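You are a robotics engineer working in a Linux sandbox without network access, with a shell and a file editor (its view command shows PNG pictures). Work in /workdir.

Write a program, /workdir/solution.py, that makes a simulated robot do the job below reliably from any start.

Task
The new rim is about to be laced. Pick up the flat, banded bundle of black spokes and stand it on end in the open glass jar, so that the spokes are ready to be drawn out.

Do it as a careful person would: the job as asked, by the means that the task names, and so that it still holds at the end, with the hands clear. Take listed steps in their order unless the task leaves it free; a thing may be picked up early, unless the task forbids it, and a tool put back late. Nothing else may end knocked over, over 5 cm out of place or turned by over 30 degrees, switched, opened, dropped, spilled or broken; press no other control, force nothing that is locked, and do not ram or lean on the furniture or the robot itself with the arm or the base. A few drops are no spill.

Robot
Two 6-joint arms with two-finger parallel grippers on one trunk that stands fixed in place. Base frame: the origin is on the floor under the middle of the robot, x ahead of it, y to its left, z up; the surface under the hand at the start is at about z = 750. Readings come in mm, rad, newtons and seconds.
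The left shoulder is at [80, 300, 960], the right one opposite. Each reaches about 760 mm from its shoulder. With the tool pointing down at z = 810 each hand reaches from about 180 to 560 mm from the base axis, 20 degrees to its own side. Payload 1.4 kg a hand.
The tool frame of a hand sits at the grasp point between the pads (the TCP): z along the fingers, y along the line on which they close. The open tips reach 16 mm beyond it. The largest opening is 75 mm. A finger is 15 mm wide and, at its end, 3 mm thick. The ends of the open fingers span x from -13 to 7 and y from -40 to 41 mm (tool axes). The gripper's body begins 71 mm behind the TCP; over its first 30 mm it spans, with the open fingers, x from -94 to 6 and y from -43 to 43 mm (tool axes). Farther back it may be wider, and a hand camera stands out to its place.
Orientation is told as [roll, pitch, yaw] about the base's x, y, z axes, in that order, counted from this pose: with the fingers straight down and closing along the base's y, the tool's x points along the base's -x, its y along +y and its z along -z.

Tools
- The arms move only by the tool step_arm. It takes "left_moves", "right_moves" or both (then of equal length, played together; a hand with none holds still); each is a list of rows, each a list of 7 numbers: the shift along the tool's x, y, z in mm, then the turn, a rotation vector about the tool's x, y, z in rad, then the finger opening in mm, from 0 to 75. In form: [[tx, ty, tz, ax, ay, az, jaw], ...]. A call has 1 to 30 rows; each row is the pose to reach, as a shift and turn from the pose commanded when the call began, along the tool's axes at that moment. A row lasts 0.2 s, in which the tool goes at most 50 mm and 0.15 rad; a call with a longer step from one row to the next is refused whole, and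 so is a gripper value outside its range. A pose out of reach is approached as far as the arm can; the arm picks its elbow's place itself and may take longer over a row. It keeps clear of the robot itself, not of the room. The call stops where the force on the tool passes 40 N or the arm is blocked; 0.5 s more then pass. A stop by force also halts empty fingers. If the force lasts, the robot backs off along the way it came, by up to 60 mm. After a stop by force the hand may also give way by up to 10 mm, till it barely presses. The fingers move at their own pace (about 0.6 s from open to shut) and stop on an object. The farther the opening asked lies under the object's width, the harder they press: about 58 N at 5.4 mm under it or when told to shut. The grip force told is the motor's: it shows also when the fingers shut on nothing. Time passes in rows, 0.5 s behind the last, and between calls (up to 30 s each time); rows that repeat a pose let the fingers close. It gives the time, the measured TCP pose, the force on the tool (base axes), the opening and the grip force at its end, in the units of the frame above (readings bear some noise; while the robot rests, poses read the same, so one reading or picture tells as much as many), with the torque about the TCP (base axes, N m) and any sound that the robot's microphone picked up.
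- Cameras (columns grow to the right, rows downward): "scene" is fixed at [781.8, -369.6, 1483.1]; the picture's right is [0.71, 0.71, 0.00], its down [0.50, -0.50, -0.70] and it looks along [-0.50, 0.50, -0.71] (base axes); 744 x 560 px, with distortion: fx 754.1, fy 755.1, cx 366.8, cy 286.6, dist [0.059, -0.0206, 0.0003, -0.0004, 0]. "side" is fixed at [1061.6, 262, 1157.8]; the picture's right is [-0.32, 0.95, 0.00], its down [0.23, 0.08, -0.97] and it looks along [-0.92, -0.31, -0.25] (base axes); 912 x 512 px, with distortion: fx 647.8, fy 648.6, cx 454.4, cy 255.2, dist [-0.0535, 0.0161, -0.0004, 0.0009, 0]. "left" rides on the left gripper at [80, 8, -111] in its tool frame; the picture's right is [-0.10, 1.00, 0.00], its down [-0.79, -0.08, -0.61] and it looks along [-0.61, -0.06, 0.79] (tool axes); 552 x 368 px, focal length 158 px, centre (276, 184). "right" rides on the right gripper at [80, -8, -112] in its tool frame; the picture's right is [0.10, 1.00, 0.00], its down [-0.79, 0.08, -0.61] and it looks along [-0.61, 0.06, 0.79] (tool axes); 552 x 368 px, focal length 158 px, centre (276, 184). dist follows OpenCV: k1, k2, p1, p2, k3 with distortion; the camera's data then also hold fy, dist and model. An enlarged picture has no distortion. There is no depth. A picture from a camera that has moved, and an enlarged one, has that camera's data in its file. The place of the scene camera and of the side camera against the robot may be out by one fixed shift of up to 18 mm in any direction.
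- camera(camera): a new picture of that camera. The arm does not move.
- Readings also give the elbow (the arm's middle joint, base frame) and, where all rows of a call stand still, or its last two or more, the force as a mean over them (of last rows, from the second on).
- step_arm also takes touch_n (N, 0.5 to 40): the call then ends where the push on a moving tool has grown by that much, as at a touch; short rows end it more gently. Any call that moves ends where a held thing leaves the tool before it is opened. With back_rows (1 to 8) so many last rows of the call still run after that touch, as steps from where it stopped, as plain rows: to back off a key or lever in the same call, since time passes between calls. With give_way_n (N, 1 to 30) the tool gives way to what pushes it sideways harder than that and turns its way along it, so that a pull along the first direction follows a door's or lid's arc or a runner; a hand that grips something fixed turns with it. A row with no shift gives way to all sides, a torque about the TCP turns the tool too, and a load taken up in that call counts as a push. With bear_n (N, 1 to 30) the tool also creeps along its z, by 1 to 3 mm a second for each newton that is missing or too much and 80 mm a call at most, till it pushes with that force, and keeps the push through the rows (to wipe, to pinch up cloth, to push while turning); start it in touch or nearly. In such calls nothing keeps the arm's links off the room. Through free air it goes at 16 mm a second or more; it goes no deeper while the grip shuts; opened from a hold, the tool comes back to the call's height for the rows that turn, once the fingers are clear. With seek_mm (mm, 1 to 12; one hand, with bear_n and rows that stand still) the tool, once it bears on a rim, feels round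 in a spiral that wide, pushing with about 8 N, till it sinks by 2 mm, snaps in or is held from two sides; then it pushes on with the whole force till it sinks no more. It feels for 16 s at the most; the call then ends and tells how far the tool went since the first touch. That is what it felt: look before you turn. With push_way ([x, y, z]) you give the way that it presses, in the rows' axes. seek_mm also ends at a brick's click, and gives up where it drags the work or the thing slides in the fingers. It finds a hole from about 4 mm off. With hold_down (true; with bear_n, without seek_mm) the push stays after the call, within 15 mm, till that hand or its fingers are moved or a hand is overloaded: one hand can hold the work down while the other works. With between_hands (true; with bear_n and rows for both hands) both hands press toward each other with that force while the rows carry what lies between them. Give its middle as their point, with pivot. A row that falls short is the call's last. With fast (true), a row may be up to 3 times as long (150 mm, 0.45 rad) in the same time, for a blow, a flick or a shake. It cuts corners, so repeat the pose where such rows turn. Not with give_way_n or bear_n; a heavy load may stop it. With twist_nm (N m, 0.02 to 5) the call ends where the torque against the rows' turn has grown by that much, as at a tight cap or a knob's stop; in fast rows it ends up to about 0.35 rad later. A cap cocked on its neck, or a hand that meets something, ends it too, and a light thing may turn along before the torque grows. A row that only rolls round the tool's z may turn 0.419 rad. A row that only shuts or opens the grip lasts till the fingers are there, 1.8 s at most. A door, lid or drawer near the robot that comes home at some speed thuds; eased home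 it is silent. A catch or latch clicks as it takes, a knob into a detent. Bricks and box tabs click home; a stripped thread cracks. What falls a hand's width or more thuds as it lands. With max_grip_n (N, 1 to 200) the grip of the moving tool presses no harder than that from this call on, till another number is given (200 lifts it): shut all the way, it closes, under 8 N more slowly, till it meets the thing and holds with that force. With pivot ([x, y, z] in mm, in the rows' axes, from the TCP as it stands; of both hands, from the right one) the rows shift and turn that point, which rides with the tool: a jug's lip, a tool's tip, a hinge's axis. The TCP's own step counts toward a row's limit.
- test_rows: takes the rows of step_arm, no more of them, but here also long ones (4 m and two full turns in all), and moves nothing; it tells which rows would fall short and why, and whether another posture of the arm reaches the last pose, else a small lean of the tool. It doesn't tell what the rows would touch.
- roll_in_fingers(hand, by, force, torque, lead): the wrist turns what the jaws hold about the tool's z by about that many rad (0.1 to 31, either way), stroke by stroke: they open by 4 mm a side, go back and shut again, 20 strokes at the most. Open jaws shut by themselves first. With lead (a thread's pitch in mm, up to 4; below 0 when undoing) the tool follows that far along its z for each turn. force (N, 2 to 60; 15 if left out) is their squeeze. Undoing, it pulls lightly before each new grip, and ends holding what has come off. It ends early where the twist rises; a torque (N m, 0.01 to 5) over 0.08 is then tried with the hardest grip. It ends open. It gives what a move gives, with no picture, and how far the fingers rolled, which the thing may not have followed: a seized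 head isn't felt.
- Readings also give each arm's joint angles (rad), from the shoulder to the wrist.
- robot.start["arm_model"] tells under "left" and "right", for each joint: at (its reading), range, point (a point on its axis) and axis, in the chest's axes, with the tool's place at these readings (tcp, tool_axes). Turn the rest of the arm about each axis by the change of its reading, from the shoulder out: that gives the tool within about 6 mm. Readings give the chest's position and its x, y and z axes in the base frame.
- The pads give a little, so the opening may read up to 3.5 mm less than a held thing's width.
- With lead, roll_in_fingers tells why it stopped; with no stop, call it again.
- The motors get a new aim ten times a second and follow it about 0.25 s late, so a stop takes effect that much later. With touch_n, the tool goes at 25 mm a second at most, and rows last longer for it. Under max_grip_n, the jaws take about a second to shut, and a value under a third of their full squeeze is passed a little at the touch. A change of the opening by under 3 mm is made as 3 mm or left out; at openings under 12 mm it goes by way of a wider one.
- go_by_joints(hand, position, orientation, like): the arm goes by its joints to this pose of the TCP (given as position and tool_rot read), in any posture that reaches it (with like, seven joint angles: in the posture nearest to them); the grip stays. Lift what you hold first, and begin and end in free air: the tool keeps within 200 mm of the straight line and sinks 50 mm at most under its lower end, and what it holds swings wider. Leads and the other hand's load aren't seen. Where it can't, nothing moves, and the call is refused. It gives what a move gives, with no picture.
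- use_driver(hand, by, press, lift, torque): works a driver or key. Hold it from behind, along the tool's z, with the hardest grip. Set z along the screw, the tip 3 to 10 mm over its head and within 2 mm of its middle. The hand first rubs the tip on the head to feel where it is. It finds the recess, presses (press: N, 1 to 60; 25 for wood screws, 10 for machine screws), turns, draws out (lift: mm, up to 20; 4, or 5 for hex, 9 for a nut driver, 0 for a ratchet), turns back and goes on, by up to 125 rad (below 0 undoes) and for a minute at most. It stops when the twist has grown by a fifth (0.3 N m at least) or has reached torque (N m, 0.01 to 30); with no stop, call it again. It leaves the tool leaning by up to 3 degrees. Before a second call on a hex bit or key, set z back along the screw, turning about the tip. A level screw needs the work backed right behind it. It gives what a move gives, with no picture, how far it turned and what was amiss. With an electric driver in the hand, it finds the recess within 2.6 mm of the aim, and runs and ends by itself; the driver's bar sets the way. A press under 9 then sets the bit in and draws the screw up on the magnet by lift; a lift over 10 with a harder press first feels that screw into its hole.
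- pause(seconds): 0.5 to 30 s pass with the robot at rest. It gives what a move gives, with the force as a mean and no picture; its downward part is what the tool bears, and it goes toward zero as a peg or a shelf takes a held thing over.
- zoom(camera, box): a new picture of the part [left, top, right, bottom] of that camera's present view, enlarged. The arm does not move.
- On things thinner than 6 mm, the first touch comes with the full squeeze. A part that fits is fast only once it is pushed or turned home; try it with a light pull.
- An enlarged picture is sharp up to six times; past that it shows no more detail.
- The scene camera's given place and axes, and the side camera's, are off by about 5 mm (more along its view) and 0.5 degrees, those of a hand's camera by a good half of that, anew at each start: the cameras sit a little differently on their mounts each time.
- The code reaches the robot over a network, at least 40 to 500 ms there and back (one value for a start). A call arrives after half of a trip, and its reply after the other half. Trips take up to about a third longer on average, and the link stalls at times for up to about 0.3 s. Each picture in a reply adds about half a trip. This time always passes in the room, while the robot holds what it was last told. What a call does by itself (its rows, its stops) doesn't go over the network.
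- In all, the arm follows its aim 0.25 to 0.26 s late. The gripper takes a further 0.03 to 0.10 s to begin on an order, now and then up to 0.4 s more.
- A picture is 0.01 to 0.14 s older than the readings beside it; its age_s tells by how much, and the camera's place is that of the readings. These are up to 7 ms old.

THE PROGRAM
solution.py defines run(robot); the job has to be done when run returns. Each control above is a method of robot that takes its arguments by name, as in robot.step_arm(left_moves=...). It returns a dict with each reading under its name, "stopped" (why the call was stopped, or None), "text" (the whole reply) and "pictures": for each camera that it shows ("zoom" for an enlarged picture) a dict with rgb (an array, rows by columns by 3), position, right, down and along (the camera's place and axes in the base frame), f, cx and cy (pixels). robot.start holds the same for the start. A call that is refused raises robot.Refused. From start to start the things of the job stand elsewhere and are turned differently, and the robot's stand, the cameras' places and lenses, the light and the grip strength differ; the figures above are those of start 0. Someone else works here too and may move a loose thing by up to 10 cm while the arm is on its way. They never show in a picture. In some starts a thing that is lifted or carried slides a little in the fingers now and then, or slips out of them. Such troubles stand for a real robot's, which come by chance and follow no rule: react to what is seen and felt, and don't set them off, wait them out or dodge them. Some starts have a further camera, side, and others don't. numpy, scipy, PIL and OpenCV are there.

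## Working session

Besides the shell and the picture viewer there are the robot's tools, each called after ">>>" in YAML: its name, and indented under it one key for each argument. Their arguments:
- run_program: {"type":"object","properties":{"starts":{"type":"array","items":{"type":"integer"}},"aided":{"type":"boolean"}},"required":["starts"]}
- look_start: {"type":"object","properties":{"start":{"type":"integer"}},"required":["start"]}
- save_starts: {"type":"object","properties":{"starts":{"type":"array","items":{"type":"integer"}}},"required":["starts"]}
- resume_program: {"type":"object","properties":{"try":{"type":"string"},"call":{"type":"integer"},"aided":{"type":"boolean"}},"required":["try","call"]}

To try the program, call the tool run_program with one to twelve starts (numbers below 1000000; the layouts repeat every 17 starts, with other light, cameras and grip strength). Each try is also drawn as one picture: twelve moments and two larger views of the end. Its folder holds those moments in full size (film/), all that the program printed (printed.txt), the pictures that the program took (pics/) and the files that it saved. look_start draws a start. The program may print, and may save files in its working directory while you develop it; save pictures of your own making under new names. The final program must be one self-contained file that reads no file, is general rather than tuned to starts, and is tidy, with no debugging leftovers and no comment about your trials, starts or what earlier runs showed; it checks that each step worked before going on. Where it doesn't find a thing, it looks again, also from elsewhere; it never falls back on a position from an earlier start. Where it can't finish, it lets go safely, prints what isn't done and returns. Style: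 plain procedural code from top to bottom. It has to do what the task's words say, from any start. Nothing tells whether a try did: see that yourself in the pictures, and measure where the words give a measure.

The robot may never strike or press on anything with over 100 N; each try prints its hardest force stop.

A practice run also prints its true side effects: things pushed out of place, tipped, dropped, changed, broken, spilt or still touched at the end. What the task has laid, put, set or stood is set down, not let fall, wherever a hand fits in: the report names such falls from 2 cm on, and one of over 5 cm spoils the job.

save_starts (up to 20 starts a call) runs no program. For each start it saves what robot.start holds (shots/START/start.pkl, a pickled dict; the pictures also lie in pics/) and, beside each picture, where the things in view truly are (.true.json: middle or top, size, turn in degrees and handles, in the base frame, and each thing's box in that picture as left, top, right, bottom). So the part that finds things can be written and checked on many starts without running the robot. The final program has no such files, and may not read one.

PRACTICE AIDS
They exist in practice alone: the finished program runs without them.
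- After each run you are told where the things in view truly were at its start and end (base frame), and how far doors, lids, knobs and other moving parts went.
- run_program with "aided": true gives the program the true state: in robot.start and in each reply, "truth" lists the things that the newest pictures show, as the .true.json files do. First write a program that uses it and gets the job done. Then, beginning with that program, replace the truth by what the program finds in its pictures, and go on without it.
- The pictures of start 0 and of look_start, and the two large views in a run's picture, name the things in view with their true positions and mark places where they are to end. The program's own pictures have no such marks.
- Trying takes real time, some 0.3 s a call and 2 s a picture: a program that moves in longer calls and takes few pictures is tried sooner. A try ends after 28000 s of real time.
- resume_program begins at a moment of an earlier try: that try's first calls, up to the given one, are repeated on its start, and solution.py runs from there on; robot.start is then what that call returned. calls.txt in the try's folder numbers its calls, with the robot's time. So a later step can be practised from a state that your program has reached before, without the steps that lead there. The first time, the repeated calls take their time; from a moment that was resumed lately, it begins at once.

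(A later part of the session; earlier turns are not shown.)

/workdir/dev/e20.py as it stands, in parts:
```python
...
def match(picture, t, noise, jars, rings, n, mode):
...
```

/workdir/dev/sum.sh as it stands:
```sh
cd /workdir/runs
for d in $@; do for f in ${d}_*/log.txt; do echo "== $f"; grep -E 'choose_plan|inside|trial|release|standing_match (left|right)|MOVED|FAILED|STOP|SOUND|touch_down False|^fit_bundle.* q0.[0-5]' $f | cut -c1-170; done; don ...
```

View /workdir/start0/pics/000_scene.png

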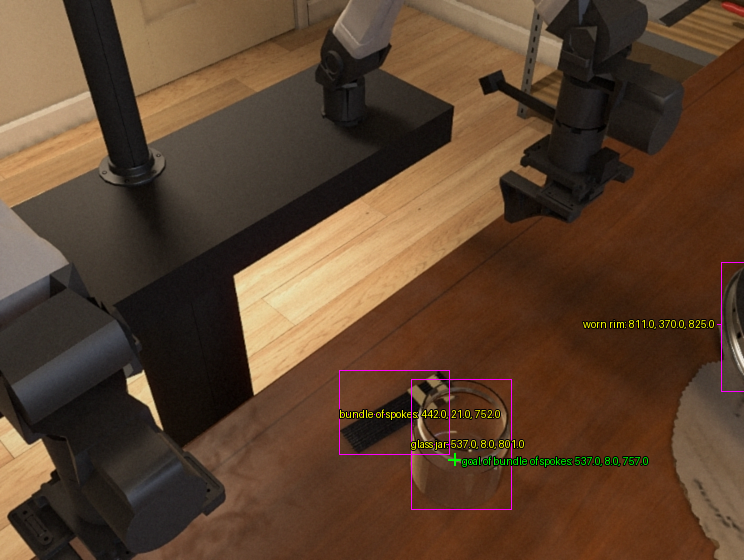

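```bash
cd /workdir/runs; for f in 01[356]_*/log.txt; do echo "== $f"; grep -E '^fit_bundle' $f | grep -vE 'tilt 0$' | cut -c1-120; grep -E '^fit_jar scene' $f | awk '{printf "%s ", $3}'; echo; done
```

```text
== 013_start10/log.txt
fit_bundle right q0.89 at[404. 140. 929.] d[-5. -2. -3.] [ 1. -0. -0.] err[ 1. -4.  1.] tilt 60
fit_bundle right q0.90 at[528. 127. 933.] d[ 0. -0.  0.] [ 0.  0. -0.] err[ 4. -3. -2.] tilt 83
fit_bundle right q0.87 at[536. 129. 939.] d[-0. -0.  0.] [-0.  0. -0.] err[ 4. -3. -1.] tilt 86
fit_bundle right q0.91 at[539. 133. 893.] d[0. 0. 0.] [-0. -0.  0.] err[ 4. -2. -2.] tilt 87
q0.80 q0.24 q0.15 q0.10 q0.79 q0.38 q0.83 q0.59 q0.64 
== 013_start15/log.txt
fit_bundle left q0.94 at[536.   8. 918.] d[-3.  2. -4.] [ 0. -1.  1.] err[ 2.  5. -5.] tilt 63
fit_bundle left q0.93 at[654.  56. 935.] d[-1.  1.  1.] [-1.  1. -0.] err[  6.   5. -11.] tilt 85
fit_bundle left q0.89 at[659.  56. 926.] d[ 1. -0. -1.] [-0. -0.  0.] err[  6.   5. -11.] tilt 86
fit_bundle left q0.94 at[664.  56. 862.] d[1. 0. 0.] [0. 1. 0.] err[  6.   4. -11.] tilt 86
q0.85 q0.86 q0.85 q0.85 q0.87 q0.87 q0.82 q0.84 q0.70 
== 013_start17/log.txt
fit_bundle left q0.97 at[435. -42. 926.] d[ 2. -6. -8.] [-0. -2. -0.] err[ -2. -13.   6.] tilt 59
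fit_bundle left q0.90 at[535.  -4. 939.] d[-0.  0. -0.] [ 2. -0.  0.] err[-0. -9.  9.] tilt 82
fit_bundle left q0.93 at[540.  -6. 942.] d[-1.  0. -0.] [-0.  0.  0.] err[ 0. -9.  9.] tilt 85
fit_bundle left q0.92 at[544.  -9. 894.] d[ 0. -0.  0.] [-0. -0. -0.] err[ -2. -10.   9.] tilt 87
q0.74 q0.74 q0.75 q0.63 
== 013_start18/log.txt
fit_bundle right q0.93 at[359. 127. 913.] d[  1.   1. -15.] [ 1. -2.  1.] err[ 1. 13.  3.] tilt 60
fit_bundle right q0.89 at[477. 122. 948.] d[ 1. -0. -0.] [-0. -0. -0.] err[5. 9. 6.] tilt 82
fit_bundle right q0.89 at[481. 124. 936.] d[-1. -0.  1.] [-0.  0. -0.] err[5. 9. 7.] tilt 84
fit_bundle right q0.84 at[486. 129. 873.] d[-0. -0. -0.] [-0.  1.  0.] err[ 4. 10.  7.] tilt 84
q0.86 q0.86 q0.85 q0.85 q0.86 q0.86 q0.84 q0.73 
== 015_start19/log.txt
fit_bundle right q0.93 at[479.  71. 947.] d[-4. -1.  1.] [ 0.  0. -0.] err[-6.  6. 15.] tilt 55
fit_bundle right q0.90 at[596.  62. 959.] d[1. 0. 1.] [0. 0. 0.] err[-8.  0. 20.] tilt 81
fit_bundle right q0.93 at[609.  72. 879.] d[-0.  1. -1.] [ 0. -1.  0.] err[-9.  3. 19.] tilt 84
q0.88 q0.88 q0.86 q0.82 q0.67 
== 015_start20/log.txt
fit_bundle right q0.93 at[307. 102. 924.] d[ -1.   1. -17.] [ 1. -8.  1.] err[ 4. 16. 11.] tilt 65
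fit_bundle right q0.90 at[430. 107. 968.] d[-1. -0.  0.] [ 0.  0. -0.] err[ 6. 10. 16.] tilt 84
fit_bundle right q0.92 at[443. 120. 888.] d[1. 0. 1.] [0. 0. 0.] err[ 5. 11. 16.] tilt 86
q0.75 q0.77 q0.77 q0.77 q0.76 q0.77 q0.76 q0.74 
== 015_start21/log.txt
fit_bundle right q0.96 at[425. 134. 932.] d[ 1.  3. -5.] [ 1. -2. -0.] err[-3.  8.  8.] tilt 59
fit_bundle right q0.96 at[547. 113. 956.] d[ 0. -0.  1.] [-0.  1. -0.] err[-0.  3. 10.] tilt 81
fit_bundle right q0.92 at[561. 120. 872.] d[ 0.  0. -1.] [-0. -1. -0.] err[-1.  5.  8.] tilt 84
q0.81 q0.82 q0.83 q0.82 q0.82 q0.82 q0.77 q0.71 
== 015_start23/log.txt
fit_bundle right q0.92 at[430.  84. 936.] d[ 2.  1. -6.] [ 1. -2.  0.] err[2. 5. 5.] tilt 60
fit_bundle right q0.92 at[554.  57. 961.] d[ 0. -0.  1.] [-0.  0. -0.] err[3. 2. 6.] tilt 82
fit_bundle right q0.90 at[570.  67. 882.] d[ 0.  0. -1.] [ 0. -0. -0.] err[3. 3. 6.] tilt 85
q0.83 q0.84 q0.57 q0.83 q0.83 q0.83 q0.84 q0.69 
== 015_start24/log.txt
fit_bundle left q0.85 at[439. 122. 928.] d[-0. -1. -6.] [-1. -1.  1.] err[ 5.  2. -1.] tilt 61
fit_bundle left q0.89 at[544. 196. 958.] d[-1. -0. -0.] [-1.  0.  0.] err[ 6.  2. -2.] tilt 83
fit_bundle left q0.90 at[558. 196. 870.] d[ 0. -0.  0.] [ 0.  0. -0.] err[ 4. -0. -3.] tilt 85
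q0.81 q0.83 q0.85 q0.84 q0.84 q0.85 q0.85 q0.63 
== 015_start25/log.txt
fit_bundle right q0.94 at[448. 121. 906.] d[-2.  2. -4.] [-0. -5.  0.] err[  1. -10.  -2.] tilt 65
fit_bundle right q0.93 at[576.  87. 965.] d[0. 0. 0.] [1. 0. 0.] err[ 2. -9. -6.] tilt 84
fit_bundle right q0.92 at[591.  94. 867.] d[ 1.  0. -1.] [-0. -0. -0.] err[ 2. -8. -7.] tilt 86
q0.83 q0.82 q0.82 q0.82 q0.83 q0.82 q0.83 q0.70 
== 016_start26/log.txt
fit_bundle right q0.92 at[428.  94. 928.] d[  0.   0. -20.] [  1. -11.  -0.] err[-0. 17. 12.] tilt 66
fit_bundle right q0.93 at[530.  60. 962.] d[-1. -1.  1.] [-0.  0.  0.] err[ 2. 11. 16.] tilt 82
fit_bundle right q0.92 at[542.  68. 879.] d[ 0.  1. -0.] [ 0. -0.  0.] err[ 0. 12. 17.] tilt 85
q0.82 q0.82 q0.82 q0.76 
== 016_start28/log.txt
fit_bundle right q0.99 at[497.  57. 939.] d[-1. -1. -5.] [-0. -1. -1.] err[ 3.  8. 11.] tilt 56
fit_bundle right q0.96 at[611.   7. 953.] d[ 1. -0. -1.] [ 1.  1. -0.] err[ 2.  3. 17.] tilt 83
fit_bundle right q0.94 at[624.  10. 876.] d[-0.  0. -0.] [0. 0. 0.] err[ 1.  3. 16.] tilt 85
q0.82 q0.82 q0.84 q0.84 q0.84 q0.82 q0.44 q0.75 
== 016_start29/log.txt
fit_bundle right q0.96 at[354. 179. 925.] d[  2.   1. -11.] [ 1. -2. -0.] err[ 7. 11. 11.] tilt 60
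fit_bundle right q0.99 at[477. 179. 961.] d[ 0. -0.  1.] [-0.  0. -0.] err[ 8.  5. 14.] tilt 83
fit_bundle right q0.96 at[488. 189. 878.] d[ 0. -0. -1.] [-0. -0. -0.] err[ 8.  7. 13.] tilt 85
q0.85 q0.85 q0.85 q0.85 q0.84 q0.85 q0.83 q0.77 
== 016_start31/log.txt
fit_bundle left q0.90 at[547.  24. 912.] d[ 1.  1. -7.] [-1. -3. -0.] err[ 4.  6. -3.] tilt 63
fit_bundle left q0.90 at[661. 101. 964.] d[-1.  0.  0.] [ 0.  0. -0.] err[ 6.  8. -7.] tilt 84
fit_bundle left q0.93 at[677.  97. 868.] d[1. 0. 0.] [-0.  0. -0.] err[ 6.  7. -7.] tilt 86
q0.84 q0.84 q0.84 q0.83 q0.84 q0.80 q0.81 q0.81 
== 016_start33/log.txt
fit_bundle right q0.90 at[365. 179. 930.] d[-0. -4. -9.] [ 0. -7.  0.] err[-6.  4.  8.] tilt 64
fit_bundle right q0.90 at[472. 171. 958.] d[-0. -0.  1.] [-0. -0. -0.] err[-4.  1.  9.] tilt 81
fit_bundle right q0.89 at[481. 181. 865.] d[ 0.  0. -0.] [-0.  0.  0.] err[-6.  3.  8.] tilt 83
q0.82 q0.43 q0.24 q0.57 q0.82 q0.82 q0.81 q0.68 
```

>>> run_program:
  starts: [51,52,53,54,55,56]

```text
start 51: the program ran to its end; ended at 100 s after 52 calls; force stops 0; side effects: none; picture: runs/017_start51/film.png
truly, at the start (base frame, mm): bundle of spokes middle [442.0, 21.0, 752.0], turned 80.0 degrees; glass jar middle [537.0, 8.0, 801.0], turned 74.0 degrees; spanner middle [635.0, -300.0, 754.0], turned -78.0 degrees; spoke 3 anticlockwise of the valve hole middle [721.0, 358.0, 842.0], turned to -0.0 degrees (shut 0.0, open 25.0); spoke 1 anticlockwise of the valve hole middle [733.0, 419.0, 825.0], turned to -0.0 degrees (shut 0.0, open 25.0); axle nut middle [740.0, -235.0, 754.0], turned -90.0 degrees; spoke 27 anticlockwise of the valve hole middle [743.0, 432.0, 822.0], turned to -0.0 degrees (shut 0.0, open 25.0); spoke 9 anticlockwise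 of the valve hole middle [778.0, 285.0, 836.0], turned to 0.0 degrees (shut 0.0, open 25.0); kitchen scale tare button middle [644.0, -575.0, 769.0], slid to -0.0 (shut 0.0, open 2.0); oily sprocket middle [775.0, -370.0, 751.0], turned -90.0 degrees; kitchen scale middle [730.0, -520.0, 759.0], turned -90.0 degrees; sprockets on the hub middle [799.0, 363.0, 786.0], turned to -0.0 degrees (shut 0.0, open 360.0); spoked wheel middle [810.0, 369.0, 823.0], turned 140.0 degrees; worn rim middle [811.0, 370.0, 825.0], turned 140.0 degrees; wheel axle middle [811.0, 370.0, 828.0], turned to 0.0 degrees (shut 0.0, open 360.0)
truly, at the end (base frame, mm): bundle of spokes middle [562.0, -8.0, 828.0], turned -33.0 degrees; glass jar middle [537.0, 8.0, 801.0], turned 73.0 degrees; spanner middle [635.0, -300.0, 754.0], turned -78.0 degrees; kitchen scale middle [730.0, -520.0, 759.0], turned -90.0 degrees
truly, parts that move: spoke 3 anticlockwise of the valve hole turns from 0 (shut) to 25 (open) degrees: -0 at the start, -0 to -0 on the way, -0 at the end; spoke 1 anticlockwise of the valve hole turns from 0 (shut) to 25 (open) degrees: -0 at the start, -0 to -0 on the way, -0 at the end; spoke 27 anticlockwise of the valve hole turns from 0 (shut) to 25 (open) degrees: -0 at the start, -0 to -0 on the way, -0 at the end; spoke 9 anticlockwise of the valve hole turns from 0 (shut) to 25 (open) degrees: 0 at the start, 0 to 0 on the way, 0 at the end; kitchen scale tare button slides from 0 (shut) to 2 (open) mm: -0 at the start, -0 to -0 on the way, -0 at the end; sprockets on the hub turns from 0 (shut) to 360 (open) degrees: -0 at the start, -0 to -0 on the way, -0 at the end; wheel axle turns from 0 (shut) to 360 (open) degrees: 0 at the start, 0 to 0 on the way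, 0 at the end; spoke 8 anticlockwise of the valve hole turns from 0 (shut) to 25 (open) degrees: 0 at the start, 0 to 0 on the way, 0 at the end
The bundle stands in the jar.

start 52: the program ran to its end; ended at 154 s after 84 calls; force stops 0; side effects: none; picture: runs/017_start52/film.png
truly, at the start (base frame, mm): bundle of spokes middle [515.0, -112.0, 752.0], turned -55.0 degrees; glass jar middle [475.0, 109.0, 801.0], turned -42.0 degrees; spanner middle [635.0, -300.0, 754.0], turned -78.0 degrees; spoke nipple middle [675.0, 306.0, 878.0], turned 32.0 degrees; spoke nipple middle [694.0, 276.0, 878.0], turned 31.0 degrees; spoke nipple middle [718.0, 250.0, 875.0], turned 34.0 degrees; spoke 3 anticlockwise of the valve hole middle [721.0, 358.0, 842.0], turned to -0.0 degrees (shut 0.0, open 25.0); spoke 5 anticlockwise of the valve hole middle [724.0, 342.0, 842.0], turned to 0.0 degrees (shut 0.0, open 25.0); spoke 4 anticlockwise of the valve hole middle [728.0, 368.0, 867.0], turned to -0.0 degrees (shut 0.0, open 25.0); spoke 2 anticlockwise of the valve hole middle [727.0, 383.0, 862.0], turned to -0.0 degrees (shut 0.0, open 25.0); spoke nipple middle [748.0, 231.0, 870.0], turned 22.0 degrees; spoke 6 anticlockwise of the valve hole middle [756.0, 309.0, 867.0], turned to -0.0 degrees (shut 0.0, open 25.0); spoke 1 anticlockwise of the valve hole middle [733.0, 419.0, 825.0], turned to -0.0 degrees (shut 0.0, open 25.0); spoke 7 anticlockwise of the valve hole middle [765.0, 292.0, 842.0], turned to 0.0 degrees (shut 0.0, open 25.0); spoke 8 anticlockwise of the valve hole middle [768.0, 299.0, 868.0], turned to 0.0 degrees (shut 0.0, open 25.0); axle nut middle [740.0, -235.0, 754.0], turned -90.0 degrees
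truly, at the end (base frame, mm): bundle of spokes middle [494.0, 131.0, 828.0], turned 45.0 degrees; glass jar middle [475.0, 109.0, 801.0], turned -42.0 degrees; spoke nipple middle [675.0, 306.0, 878.0], turned 32.0 degrees; spanner middle [635.0, -300.0, 754.0], turned -78.0 degrees; kitchen scale tare button middle [644.0, -575.0, 769.0], slid to -0.0 (shut 0.0, open 2.0); spoke nipple middle [694.0, 276.0, 878.0], turned 31.0 degrees; spoke 2 anticlockwise of the valve hole middle [727.0, 383.0, 862.0], turned to -0.0 degrees (shut 0.0, open 25.0); spoke 3 anticlockwise of the valve hole middle [721.0, 358.0, 842.0], turned to -0.0 degrees (shut 0.0, open 25.0); spoke 4 anticlockwise of the valve hole middle [728.0, 368.0, 867.0], turned to -0.0 degrees (shut 0.0, open 25.0); spoke 5 anticlockwise of the valve hole middle [724.0, 342.0, 842.0], turned to 0.0 degrees (shut 0.0, open 25.0); spoke 1 anticlockwise of the valve hole middle [733.0, 419.0, 825.0], turned to -0.0 degrees (shut 0.0, open 25.0); spoke nipple middle [718.0, 250.0, 875.0], turned 34.0 degrees; spoke 27 anticlockwise of the valve hole middle [743.0, 432.0, 822.0], turned to -0.0 degrees (shut 0.0, open 25.0); spoke 28 anticlockwise of the valve hole middle [753.0, 440.0, 846.0], turned to -0.0 degrees (shut 0.0, open 25.0); spoke 6 anticlockwise of the valve hole middle [756.0, 309.0, 867.0], turned to -0.0 degrees (shut 0.0, open 25.0); spoke 26 anticlockwise of the valve hole middle [764.0, 448.0, 838.0], turned to -0.0 degrees (shut 0.0, open 25.0)
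truly, parts that move: spoke 3 anticlockwise of the valve hole turns from 0 (shut) to 25 (open) degrees: -0 at the start, -0 to -0 on the way, -0 at the end; spoke 5 anticlockwise of the valve hole turns from 0 (shut) to 25 (open) degrees: 0 at the start, 0 to 0 on the way, 0 at the end; spoke 4 anticlockwise of the valve hole turns from 0 (shut) to 25 (open) degrees: -0 at the start, -0 to -0 on the way, -0 at the end; spoke 2 anticlockwise of the valve hole turns from 0 (shut) to 25 (open) degrees: -0 at the start, -0 to -0 on the way, -0 at the end; spoke 6 anticlockwise of the valve hole turns from 0 (shut) to 25 (open) degrees: -0 at the start, -0 to -0 on the way, -0 at the end; spoke 1 anticlockwise of the valve hole turns from 0 (shut) to 25 (open) degrees: -0 at the start, -0 to -0 on the way, -0 at the end; spoke 7 anticlockwise of the valve hole turns from 0 (shut) to 25 (open) degrees: 0 at the start, 0 to 0 on the way, 0 at the end; spoke 8 anticlockwise of the valve hole turns from 0 (shut) to 25 (open) degrees: 0 at the start, 0 to 0 on the way, 0 at the end
The bundle stands in the jar.

start 53: the program ran to its end; ended at 88 s after 52 calls; force stops 0; side effects: none; picture: runs/017_start53/film.png
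truly, at the start (base frame, mm): bundle of spokes middle [455.0, -70.0, 752.0], turned 119.0 degrees; glass jar middle [600.0, 50.0, 801.0], turned -90.0 degrees; spanner middle [635.0, -350.0, 754.0], turned -78.0 degrees; spoke nipple middle [694.0, 226.0, 878.0], turned 31.0 degrees; spoke 3 anticlockwise of the valve hole middle [721.0, 308.0, 842.0], turned to -0.0 degrees (shut 0.0, open 25.0); spoke 5 anticlockwise of the valve hole middle [724.0, 292.0, 842.0], turned to 0.0 degrees (shut 0.0, open 25.0); spoke 4 anticlockwise of the valve hole middle [728.0, 318.0, 867.0], turned to -0.0 degrees (shut 0.0, open 25.0); spoke 2 anticlockwise of the valve hole middle [727.0, 333.0, 862.0], turned to -0.0 degrees (shut 0.0, open 25.0); spoke 1 anticlockwise of the valve hole middle [733.0, 369.0, 825.0], turned to -0.0 degrees (shut 0.0, open 25.0); spoke 27 anticlockwise of the valve hole middle [743.0, 382.0, 822.0], turned to -0.0 degrees (shut 0.0, open 25.0); spoke 6 anticlockwise of the valve hole middle [756.0, 259.0, 867.0], turned to -0.0 degrees (shut 0.0, open 25.0); axle nut middle [740.0, -285.0, 754.0], turned -90.0 degrees; spoke 28 anticlockwise of the valve hole middle [753.0, 390.0, 846.0], turned to -0.0 degrees (shut 0.0, open 25.0); spoke 7 anticlockwise of the valve hole middle [765.0, 242.0, 842.0], turned to 0.0 degrees (shut 0.0, open 25.0); spoke 8 anticlockwise of the valve hole middle [768.0, 249.0, 868.0], turned to 0.0 degrees (shut 0.0, open 25.0); spoke 26 anticlockwise of the valve hole middle [764.0, 398.0, 838.0], turned to -0.0 degrees (shut 0.0, open 25.0)
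truly, at the end (base frame, mm): bundle of spokes middle [623.0, 69.0, 828.0], turned 40.0 degrees; glass jar middle [600.0, 50.0, 801.0], turned -90.0 degrees; spanner middle [635.0, -350.0, 754.0], turned -78.0 degrees; spoke 2 anticlockwise of the valve hole middle [727.0, 333.0, 862.0], turned to -0.0 degrees (shut 0.0, open 25.0); kitchen scale tare button middle [644.0, -625.0, 769.0], slid to -0.0 (shut 0.0, open 2.0); spoke nipple middle [694.0, 226.0, 878.0], turned 31.0 degrees; spoke 4 anticlockwise of the valve hole middle [728.0, 318.0, 867.0], turned to -0.0 degrees (shut 0.0, open 25.0); spoke 3 anticlockwise of the valve hole middle [721.0, 308.0, 842.0], turned to -0.0 degrees (shut 0.0, open 25.0); spoke 1 anticlockwise of the valve hole middle [733.0, 369.0, 825.0], turned to -0.0 degrees (shut 0.0, open 25.0); spoke 5 anticlockwise of the valve hole middle [724.0, 292.0, 842.0], turned to 0.0 degrees (shut 0.0, open 25.0); spoke 27 anticlockwise of the valve hole middle [743.0, 382.0, 822.0], turned to -0.0 degrees (shut 0.0, open 25.0); spoke 28 anticlockwise of the valve hole middle [753.0, 390.0, 846.0], turned to -0.0 degrees (shut 0.0, open 25.0); spoke 26 anticlockwise of the valve hole middle [764.0, 398.0, 838.0], turned to -0.0 degrees (shut 0.0, open 25.0)
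truly, parts that move: spoke 3 anticlockwise of the valve hole turns from 0 (shut) to 25 (open) degrees: -0 at the start, -0 to -0 on the way, -0 at the end; spoke 5 anticlockwise of the valve hole turns from 0 (shut) to 25 (open) degrees: 0 at the start, 0 to 0 on the way, 0 at the end; spoke 4 anticlockwise of the valve hole turns from 0 (shut) to 25 (open) degrees: -0 at the start, -0 to -0 on the way, -0 at the end; spoke 2 anticlockwise of the valve hole turns from 0 (shut) to 25 (open) degrees: -0 at the start, -0 to -0 on the way, -0 at the end; spoke 1 anticlockwise of the valve hole turns from 0 (shut) to 25 (open) degrees: -0 at the start, -0 to -0 on the way, -0 at the end; spoke 27 anticlockwise of the valve hole turns from 0 (shut) to 25 (open) degrees: -0 at the start, -0 to -0 on the way, -0 at the end; spoke 6 anticlockwise of the valve hole turns from 0 (shut) to 25 (open) degrees: -0 at the start, -0 to -0 on the way, -0 at the end; spoke 28 anticlockwise of the valve hole turns from 0 (shut) to 25 (open) degrees: -0 at the start, -0 to -0 on the way, -0 at the end
The bundle stands in the jar.

start 54: the program ran to its end; ended at 166 s after 85 calls; force stops 0; side effects: none; picture: runs/017_start54/film.png
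truly, at the start (base frame, mm): bundle of spokes middle [348.0, -106.0, 752.0], turned -99.0 degrees; glass jar middle [421.0, 85.0, 801.0], turned 133.0 degrees; spanner middle [585.0, -350.0, 754.0], turned -78.0 degrees; spoke 3 anticlockwise of the valve hole middle [671.0, 308.0, 842.0], turned to -0.0 degrees (shut 0.0, open 25.0); spoke 5 anticlockwise of the valve hole middle [674.0, 292.0, 842.0], turned to 0.0 degrees (shut 0.0, open 25.0); spoke 1 anticlockwise of the valve hole middle [683.0, 369.0, 825.0], turned to -0.0 degrees (shut 0.0, open 25.0); spoke 27 anticlockwise of the valve hole middle [693.0, 382.0, 822.0], turned to -0.0 degrees (shut 0.0, open 25.0); axle nut middle [690.0, -285.0, 754.0], turned -90.0 degrees; spoke 9 anticlockwise of the valve hole middle [728.0, 235.0, 836.0], turned to 0.0 degrees (shut 0.0, open 25.0); sprockets on the hub middle [749.0, 313.0, 786.0], turned to -0.0 degrees (shut 0.0, open 360.0); spoked wheel middle [760.0, 319.0, 823.0], turned 140.0 degrees; worn rim middle [761.0, 320.0, 825.0], turned 140.0 degrees; wheel axle middle [761.0, 320.0, 828.0], turned to 0.0 degrees (shut 0.0, open 360.0); oily sprocket middle [725.0, -420.0, 751.0], turned -90.0 degrees; kitchen scale tare button middle [594.0, -625.0, 769.0], slid to -0.0 (shut 0.0, open 2.0); kitchen scale middle [680.0, -570.0, 759.0], turned -90.0 degrees
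truly, at the end (base frame, mm): bundle of spokes middle [444.0, 104.0, 828.0], turned 46.0 degrees; glass jar middle [421.0, 85.0, 801.0], turned 133.0 degrees; spanner middle [585.0, -350.0, 754.0], turned -78.0 degrees; spoke 1 anticlockwise of the valve hole middle [683.0, 369.0, 825.0], turned to -0.0 degrees (shut 0.0, open 25.0); kitchen scale tare button middle [594.0, -625.0, 769.0], slid to -0.0 (shut 0.0, open 2.0); kitchen scale middle [680.0, -570.0, 759.0], turned -90.0 degrees; axle nut middle [690.0, -285.0, 754.0], turned -90.0 degrees; oily sprocket middle [725.0, -420.0, 751.0], turned -90.0 degrees; spoke 9 anticlockwise of the valve hole middle [728.0, 235.0, 836.0], turned to 0.0 degrees (shut 0.0, open 25.0); spoked wheel middle [760.0, 319.0, 823.0], turned 140.0 degrees; wheel axle middle [761.0, 320.0, 828.0], turned to 0.0 degrees (shut 0.0, open 360.0); worn rim middle [761.0, 320.0, 825.0], turned 140.0 degrees; sprockets on the hub middle [749.0, 313.0, 786.0], turned to -0.0 degrees (shut 0.0, open 360.0)
truly, parts that move: spoke 3 anticlockwise of the valve hole turns from 0 (shut) to 25 (open) degrees: -0 at the start, -0 to -0 on the way, -0 at the end; spoke 5 anticlockwise of the valve hole turns from 0 (shut) to 25 (open) degrees: 0 at the start, 0 to 0 on the way, 0 at the end; spoke 1 anticlockwise of the valve hole turns from 0 (shut) to 25 (open) degrees: -0 at the start, -0 to -0 on the way, -0 at the end; spoke 27 anticlockwise of the valve hole turns from 0 (shut) to 25 (open) degrees: -0 at the start, -0 to -0 on the way, -0 at the end; spoke 9 anticlockwise of the valve hole turns from 0 (shut) to 25 (open) degrees: 0 at the start, 0 to 0 on the way, 0 at the end; sprockets on the hub turns from 0 (shut) to 360 (open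) degrees: -0 at the start, -0 to -0 on the way, -0 at the end; wheel axle turns from 0 (shut) to 360 (open) degrees: 0 at the start, 0 to 0 on the way, 0 at the end; kitchen scale tare button slides from 0 (shut) to 2 (open) mm: -0 at the start, -0 to -0 on the way, -0 at the end
The bundle stands in the jar.

start 55: the program ran to its end; ended at 142 s after 85 calls; force stops 0; side effects: none; picture: runs/017_start55/film.png
truly, at the start (base frame, mm): bundle of spokes middle [502.0, -139.0, 752.0], turned 81.0 degrees; glass jar middle [550.0, 100.0, 801.0], turned -90.0 degrees; spoke nipple middle [625.0, 306.0, 878.0], turned 32.0 degrees; spanner middle [585.0, -300.0, 754.0], turned -78.0 degrees; spoke nipple middle [644.0, 276.0, 878.0], turned 31.0 degrees; spoke nipple middle [668.0, 250.0, 875.0], turned 34.0 degrees; spoke 3 anticlockwise of the valve hole middle [671.0, 358.0, 842.0], turned to -0.0 degrees (shut 0.0, open 25.0); spoke 5 anticlockwise of the valve hole middle [674.0, 342.0, 842.0], turned to 0.0 degrees (shut 0.0, open 25.0); spoke 6 anticlockwise of the valve hole middle [706.0, 309.0, 867.0], turned to -0.0 degrees (shut 0.0, open 25.0); axle nut middle [690.0, -235.0, 754.0], turned -90.0 degrees; spoke 9 anticlockwise of the valve hole middle [728.0, 285.0, 836.0], turned to 0.0 degrees (shut 0.0, open 25.0); kitchen scale tare button middle [594.0, -575.0, 769.0], slid to -0.0 (shut 0.0, open 2.0); oily sprocket middle [725.0, -370.0, 751.0], turned -90.0 degrees; sprockets on the hub middle [749.0, 363.0, 786.0], turned to -0.0 degrees (shut 0.0, open 360.0); spoked wheel middle [760.0, 369.0, 823.0], turned 140.0 degrees; worn rim middle [761.0, 370.0, 825.0], turned 140.0 degrees
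truly, at the end (base frame, mm): bundle of spokes middle [573.0, 117.0, 828.0], turned 37.0 degrees; glass jar middle [550.0, 100.0, 801.0], turned -90.0 degrees; spoke nipple middle [625.0, 306.0, 878.0], turned 32.0 degrees; spanner middle [585.0, -300.0, 754.0], turned -78.0 degrees; spoke nipple middle [644.0, 276.0, 878.0], turned 31.0 degrees; kitchen scale tare button middle [594.0, -575.0, 769.0], slid to -0.0 (shut 0.0, open 2.0); spoke 3 anticlockwise of the valve hole middle [671.0, 358.0, 842.0], turned to -0.0 degrees (shut 0.0, open 25.0); spoke 5 anticlockwise of the valve hole middle [674.0, 342.0, 842.0], turned to 0.0 degrees (shut 0.0, open 25.0); spoke 1 anticlockwise of the valve hole middle [683.0, 419.0, 825.0], turned to -0.0 degrees (shut 0.0, open 25.0); spoke 27 anticlockwise of the valve hole middle [693.0, 432.0, 822.0], turned to -0.0 degrees (shut 0.0, open 25.0); spoke nipple middle [668.0, 250.0, 875.0], turned 34.0 degrees; spoke 28 anticlockwise of the valve hole middle [703.0, 440.0, 846.0], turned to -0.0 degrees (shut 0.0, open 25.0); spoke 6 anticlockwise of the valve hole middle [706.0, 309.0, 867.0], turned to -0.0 degrees (shut 0.0, open 25.0); spoke 26 anticlockwise of the valve hole middle [714.0, 448.0, 838.0], turned to -0.0 degrees (shut 0.0, open 25.0); kitchen scale middle [680.0, -520.0, 759.0], turned -90.0 degrees; oily sprocket middle [725.0, -370.0, 751.0], turned -90.0 degrees
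truly, parts that move: spoke 3 anticlockwise of the valve hole turns from 0 (shut) to 25 (open) degrees: -0 at the start, -0 to -0 on the way, -0 at the end; spoke 5 anticlockwise of the valve hole turns from 0 (shut) to 25 (open) degrees: 0 at the start, 0 to 0 on the way, 0 at the end; spoke 6 anticlockwise of the valve hole turns from 0 (shut) to 25 (open) degrees: -0 at the start, -0 to -0 on the way, -0 at the end; spoke 9 anticlockwise of the valve hole turns from 0 (shut) to 25 (open) degrees: 0 at the start, 0 to 0 on the way, 0 at the end; kitchen scale tare button slides from 0 (shut) to 2 (open) mm: -0 at the start, -0 to -0 on the way, -0 at the end; sprockets on the hub turns from 0 (shut) to 360 (open) degrees: -0 at the start, -0 to -0 on the way, -0 at the end; wheel axle turns from 0 (shut) to 360 (open) degrees: 0 at the start, 0 to 0 on the way, 0 at the end; spoke 2 anticlockwise of the valve hole turns from 0 (shut) to 25 (open) degrees: -0 at the start, -0 to -0 on the way, -0 at the end
The bundle stands in the jar.

start 56: the program ran to its end; ended at 85 s after 51 calls; force stops 0; side effects: none; picture: runs/017_start56/film.png
truly, at the start (base frame, mm): bundle of spokes middle [418.0, -110.0, 752.0], turned 89.0 degrees; glass jar middle [600.0, 100.0, 801.0], turned -90.0 degrees; spoke nipple middle [663.0, 340.0, 876.0], turned 37.0 degrees; spoke nipple middle [658.0, 374.0, 870.0], turned 27.0 degrees; spanner middle [635.0, -300.0, 754.0], turned -78.0 degrees; spoke nipple middle [675.0, 306.0, 878.0], turned 32.0 degrees; spoke nipple middle [694.0, 276.0, 878.0], turned 31.0 degrees; spoke nipple middle [718.0, 250.0, 875.0], turned 34.0 degrees; spoke 3 anticlockwise of the valve hole middle [721.0, 358.0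, 842.0], turned to -0.0 degrees (shut 0.0, open 25.0); spoke 5 anticlockwise of the valve hole middle [724.0, 342.0, 842.0], turned to 0.0 degrees (shut 0.0, open 25.0); spoke 4 anticlockwise of the valve hole middle [728.0, 368.0, 867.0], turned to -0.0 degrees (shut 0.0, open 25.0); spoke nipple middle [748.0, 231.0, 870.0], turned 22.0 degrees; spoke 6 anticlockwise of the valve hole middle [756.0, 309.0, 867.0], turned to -0.0 degrees (shut 0.0, open 25.0); spoke 1 anticlockwise of the valve hole middle [733.0, 419.0, 825.0], turned to -0.0 degrees (shut 0.0, open 25.0); spoke 7 anticlockwise of the valve hole middle [765.0, 292.0, 842.0], turned to 0.0 degrees (shut 0.0, open 25.0); spoke 8 anticlockwise of the valve hole middle [768.0, 299.0, 868.0], turned to 0.0 degrees (shut 0.0, open 25.0)
truly, at the end (base frame, mm): bundle of spokes middle [619.0, 121.0, 828.0], turned 48.0 degrees; glass jar middle [600.0, 100.0, 801.0], turned -90.0 degrees; spoke nipple middle [658.0, 374.0, 870.0], turned 27.0 degrees; spoke nipple middle [663.0, 340.0, 876.0], turned 37.0 degrees; spoke nipple middle [675.0, 306.0, 878.0], turned 32.0 degrees; spanner middle [635.0, -300.0, 754.0], turned -78.0 degrees; kitchen scale tare button middle [644.0, -575.0, 769.0], slid to -0.0 (shut 0.0, open 2.0); spoke nipple middle [694.0, 276.0, 878.0], turned 31.0 degrees; spoke 3 anticlockwise of the valve hole middle [721.0, 358.0, 842.0], turned to -0.0 degrees (shut 0.0, open 25.0); spoke 4 anticlockwise of the valve hole middle [728.0, 368.0, 867.0], turned to -0.0 degrees (shut 0.0, open 25.0); spoke 5 anticlockwise of the valve hole middle [724.0, 342.0, 842.0], turned to 0.0 degrees (shut 0.0, open 25.0); spoke 1 anticlockwise of the valve hole middle [733.0, 419.0, 825.0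], turned to -0.0 degrees (shut 0.0, open 25.0); spoke 27 anticlockwise of the valve hole middle [743.0, 432.0, 822.0], turned to -0.0 degrees (shut 0.0, open 25.0); spoke nipple middle [718.0, 250.0, 875.0], turned 34.0 degrees; spoke 28 anticlockwise of the valve hole middle [753.0, 440.0, 846.0], turned to -0.0 degrees (shut 0.0, open 25.0); kitchen scale middle [730.0, -520.0, 759.0], turned -90.0 degrees
truly, parts that move: spoke 3 anticlockwise of the valve hole turns from 0 (shut) to 25 (open) degrees: -0 at the start, -0 to -0 on the way, -0 at the end; spoke 5 anticlockwise of the valve hole turns from 0 (shut) to 25 (open) degrees: 0 at the start, 0 to 0 on the way, 0 at the end; spoke 4 anticlockwise of the valve hole turns from 0 (shut) to 25 (open) degrees: -0 at the start, -0 to -0 on the way, -0 at the end; spoke 6 anticlockwise of the valve hole turns from 0 (shut) to 25 (open) degrees: -0 at the start, -0 to -0 on the way, -0 at the end; spoke 1 anticlockwise of the valve hole turns from 0 (shut) to 25 (open) degrees: -0 at the start, -0 to -0 on the way, -0 at the end; spoke 7 anticlockwise of the valve hole turns from 0 (shut) to 25 (open) degrees: 0 at the start, 0 to 0 on the way, 0 at the end; spoke 8 anticlockwise of the valve hole turns from 0 (shut) to 25 (open) degrees: 0 at the start, 0 to 0 on the way, 0 at the end; kitchen scale tare button slides from 0 (shut) to 2 (open) mm: -0 at the start, -0 to -0 on the way, -0 at the end
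The bundle stands in the jar.
```

```bash
cd /workdir/dev; sh sum.sh 017; cd ../runs; for f in 017_*/log.txt; do echo "== $f"; grep -E '^fit_bundle' $f | cut -c1-120 | tail -3; done
```

```text
== 017_start51/log.txt
choose_plan 0.36 left [ 52.   0. -11.] direct True at[433.  34. 752.] yaw 80
inside BELIEF foot 7.5 -1.6 40.4 lean 6.9 0.6 rim 14.6 
standing_match left 0.85
== 017_start52/log.txt
choose_plan 0.88 right [-55.   0.   0.] direct False at[ 507. -121.  752.] yaw -56
choose_plan 1.00 right [ 52.   0. -11.] direct True at[ 489. -123.  752.] yaw -68
inside BELIEF foot 9.1 -1.0 35.2 lean 5.2 1.7 rim 14.9 
standing_match right 0.91
== 017_start53/log.txt
choose_plan 1.00 right [ 52.   0. -11.] direct True at[449. -71. 752.] yaw 120
inside BELIEF foot 16.3 1.7 33.0 lean 6.2 -0.1 rim 23.4 
standing_match right 0.89
== 017_start54/log.txt
choose_plan 0.93 right [-28. 180.   0.] direct False at[ 336. -103.  752.] yaw -100
choose_plan 1.00 right [ 52.   0. -11.] direct True at[ 344. -103.  752.] yaw -72
inside BELIEF foot 19.9 5.3 44.6 lean 5.5 -0.7 rim 25.1 
standing_match right 0.91
== 017_start55/log.txt
choose_plan 0.87 right [-55.   0.   0.] direct False at[ 499. -146.  752.] yaw 80
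choose_plan 1.00 right [ 52.   0. -11.] direct True at[ 484. -144.  752.] yaw 108
inside BELIEF foot 11.7 3.7 38.9 lean 7.0 0.3 rim 19.0 
standing_match right 0.91
== 017_start56/log.txt
choose_plan 1.00 right [ 52.   0. -11.] direct True at[ 412. -113.  752.] yaw 88
inside BELIEF foot 6.8 -1.5 36.9 lean 6.3 0.9 rim 13.6 
standing_match right 0.93
== 017_start51/log.txt
fit_bundle left q0.85 at[421. -35. 936.] d[ 5.  2. -3.] [ 0. -2. -0.]
fit_bundle left q0.92 at[538.   5. 963.] d[-0.  1. -0.] [-0.  0.  0.]
fit_bundle left q0.93 at[549.  -3. 874.] d[ 1. -0.  0.] [1. 0. 0.]
== 017_start52/log.txt
fit_bundle right q0.93 at[352. 127. 923.] d[ 1. -1. -7.] [ 0. -1. -1.]
fit_bundle right q0.90 at[471. 113. 968.] d[ 0. -0.  1.] [ 0.  0. -0.]
fit_bundle right q0.92 at[484. 125. 863.] d[ 0. -0. -1.] [1. 0. 0.]
== 017_start53/log.txt
fit_bundle right q0.99 at[486.  93. 925.] d[ -2.  -0. -12.] [ 0.  0. -1.]
fit_bundle right q0.94 at[605.  70. 962.] d[-1. -0.  0.] [ 0.  0. -0.]
fit_bundle right q0.90 at[619.  79. 882.] d[ 0.  0. -0.] [-0.  0.  0.]
== 017_start54/log.txt
fit_bundle right q0.96 at[305. 100. 926.] d[ -2.  -2. -10.] [ 1. -2.  1.]
fit_bundle right q0.96 at[430. 104. 969.] d[-1.  0.  0.] [-0.  0. -0.]
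fit_bundle right q0.93 at[443. 116. 887.] d[ 1.  0. -1.] [0. 0. 0.]
== 017_start55/log.txt
fit_bundle right q0.94 at[439. 131. 930.] d[-1. -2. -8.] [ 0. -1. -0.]
fit_bundle right q0.90 at[555. 112. 946.] d[ 0. -0.  1.] [-0.  0.  0.]
fit_bundle right q0.85 at[568. 119. 873.] d[ 0.  0. -0.] [-0. -0.  0.]
== 017_start56/log.txt
fit_bundle right q0.93 at[484. 108. 920.] d[  3.  -4. -11.] [ 0. -2.  0.]
fit_bundle right q0.99 at[610. 108. 947.] d[-4.  1. -2.] [-0. -1. -0.]
fit_bundle right q0.96 at[620. 114. 861.] d[-1. -0.  0.] [ 0. -0. -0.]
```

View /workdir/runs/017_start52/film.png

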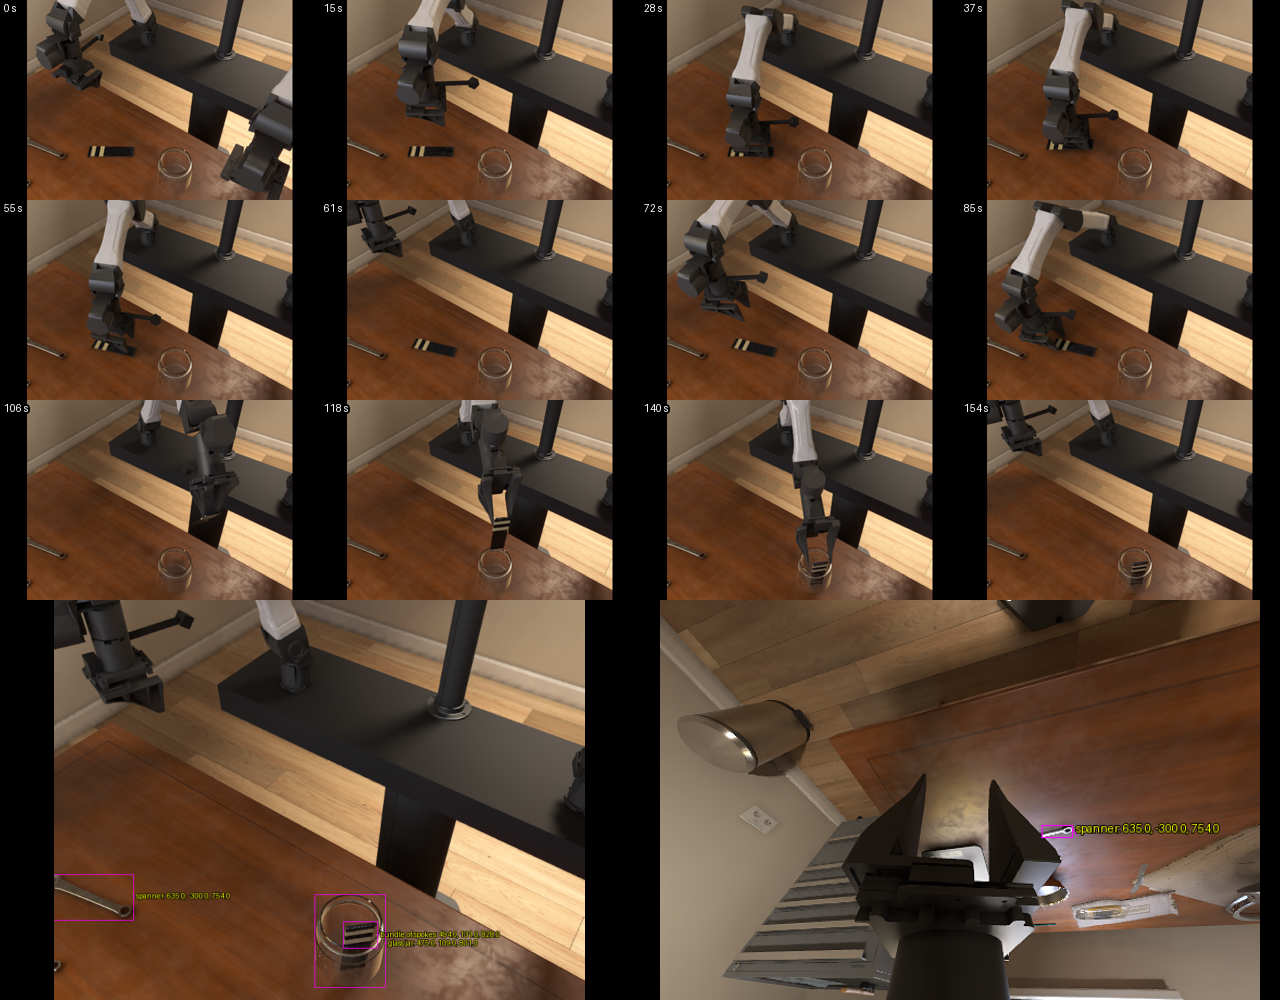

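```bash
cd /workdir/dev; mkdir -p old3; cp p_*.py t_log.py old3/
python3 - <<'E'
import re,glob,numpy as np
d=[]
for f in sorted(glob.glob('/workdir/runs/01[3567]_*/log.txt')):
    L=open(f).read().split('\n'); exp=None
    for l in L:
        m=re.match(r'choose_plan.*at\[(.*?)\]',l)
        if m: exp=np.array(m.group(1).split(),float)
        m=re.match(r'fit_bundle.*?at\[(.*?)\]',l)
        if m and exp is not None:
            d.append(np.array(m.group(1).split(),float)-exp); exp=None
d=np.array(d); print(len(d), np.sort(np.linalg.norm(d[:,:2],axis=1)).round(), abs(d[:,2]).max())
E
grep -n "stopped\|commanded" /workdir/runs/00*/calls.txt | head -5; cat /workdir/runs/017_start51/calls.txt | cut -c1-150 | head -60
```

```text
37 [ 1.  3.  5.  6.  6.  7.  8.  9. 10. 10. 10. 11. 11. 11. 11. 11. 11. 12.
 13. 13. 13. 13. 13. 14. 15. 16. 16. 16. 17. 19. 21. 21. 22. 22. 23. 24.
 40.] 8.0
1 2.1 s step_arm
2 4.4 s step_arm
3 4.6 s camera
4 7.4 s zoom
5 15.4 s step_arm
6 15.6 s camera
7 16.5 s zoom
8 18.2 s camera
9 18.6 s zoom
10 20.0 s zoom
11 22.5 s step_arm
12 22.8 s camera
13 23.1 s zoom
14 26.6 s step_arm
15 28.2 s step_arm
16 28.4 s camera
17 28.8 s zoom
18 30.7 s step_arm
19 33.3 s step_arm
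20 35.5 s step_arm
21 39.0 s step_arm
22 42.8 s step_arm
23 51.7 s step_arm
24 52.7 s step_arm
25 53.0 s camera
26 53.9 s zoom
27 55.7 s camera
28 56.1 s zoom
29 57.7 s zoom
30 63.8 s step_arm
31 64.0 s camera
32 64.9 s zoom
33 66.8 s camera
34 67.1 s zoom
35 68.9 s step_arm
36 71.3 s step_arm
37 73.3 s step_arm
38 74.9 s step_arm
39 75.2 s camera
40 75.6 s zoom
41 76.1 s zoom
42 79.2 s step_arm
43 80.7 s step_arm
44 82.5 s step_arm
45 83.9 s step_arm
46 85.1 s step_arm
47 87.2 s step_arm
48 90.1 s step_arm
49 90.3 s camera
50 90.7 s zoom
51 93.2 s step_arm
52 99.8 s step_arm
```

```bash
cd /workdir/dev; python3 - <<'E'
import re,glob,numpy as np
for f in sorted(glob.glob('/workdir/runs/01[3567]_*/log.txt')):
    L=open(f).read().split('\n'); exp=None
    for i,l in enumerate(L):
        m=re.match(r'choose_plan.*at\[(.*?)\]',l)
        if m: exp=np.array(m.group(1).split(),float); i0=i
        m=re.match(r'fit_bundle.*?at\[(.*?)\]',l)
        if m and exp is not None:
            d=np.array(m.group(1).split(),float)-exp; exp=None
            if np.linalg.norm(d)>30: print(f); print('\n'.join(L[max(0,i0-4):i+6]))
E
```

```text
/workdir/runs/013_start17/log.txt
fit_jar scene q0.74 at[526.  35. 750.] d[-2. -1.  0.] tilt[ 0. -0.] err[-11.  27.   0.]
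find_bundle 0.91 [429.  49. 752.]
choose_plan 0.32 left [ 52.   0. -11.] direct True at[429.  49. 752.] yaw 80
fit_jar scene q0.74 at[526.  34. 750.] d[-2.  2.  0.] tilt[-0.  0.] err[-11.  26.   0.]
find_bundle 0.91 [452.  15. 752.]
fit_bundle left q0.93 at[451.  16. 755.] d[1. 1. 3.] [-2.  3.  1.] err[ 9. -5.  3.] tilt 0
fit_jar left q0.84 at[551.   6. 753.] d[ 4.  1. -0.] tilt[-0. -2.] err[14. -2.  3.]
fit_bundle left q0.94 at[449.  16. 755.] d[ 0.  2. -0.] [ 2. -0.  0.] err[ 7. -5.  3.] tilt 0
fit_bundle left q0.96 at[451.  19. 756.] d[ 3. -1.  1.] [ 0. -0. -0.] err[ 9. -2.  4.] tilt 0
touch_down True t36 at[458.  71. 769.] lag[ 3. -2. 20.] F[-5.  2.  8.] gap 55.6
set_jaw True t38 at[459.  70. 769.] lag[ 4. -3. 20.] F[-3.  2.  7.] gap 37.6
```

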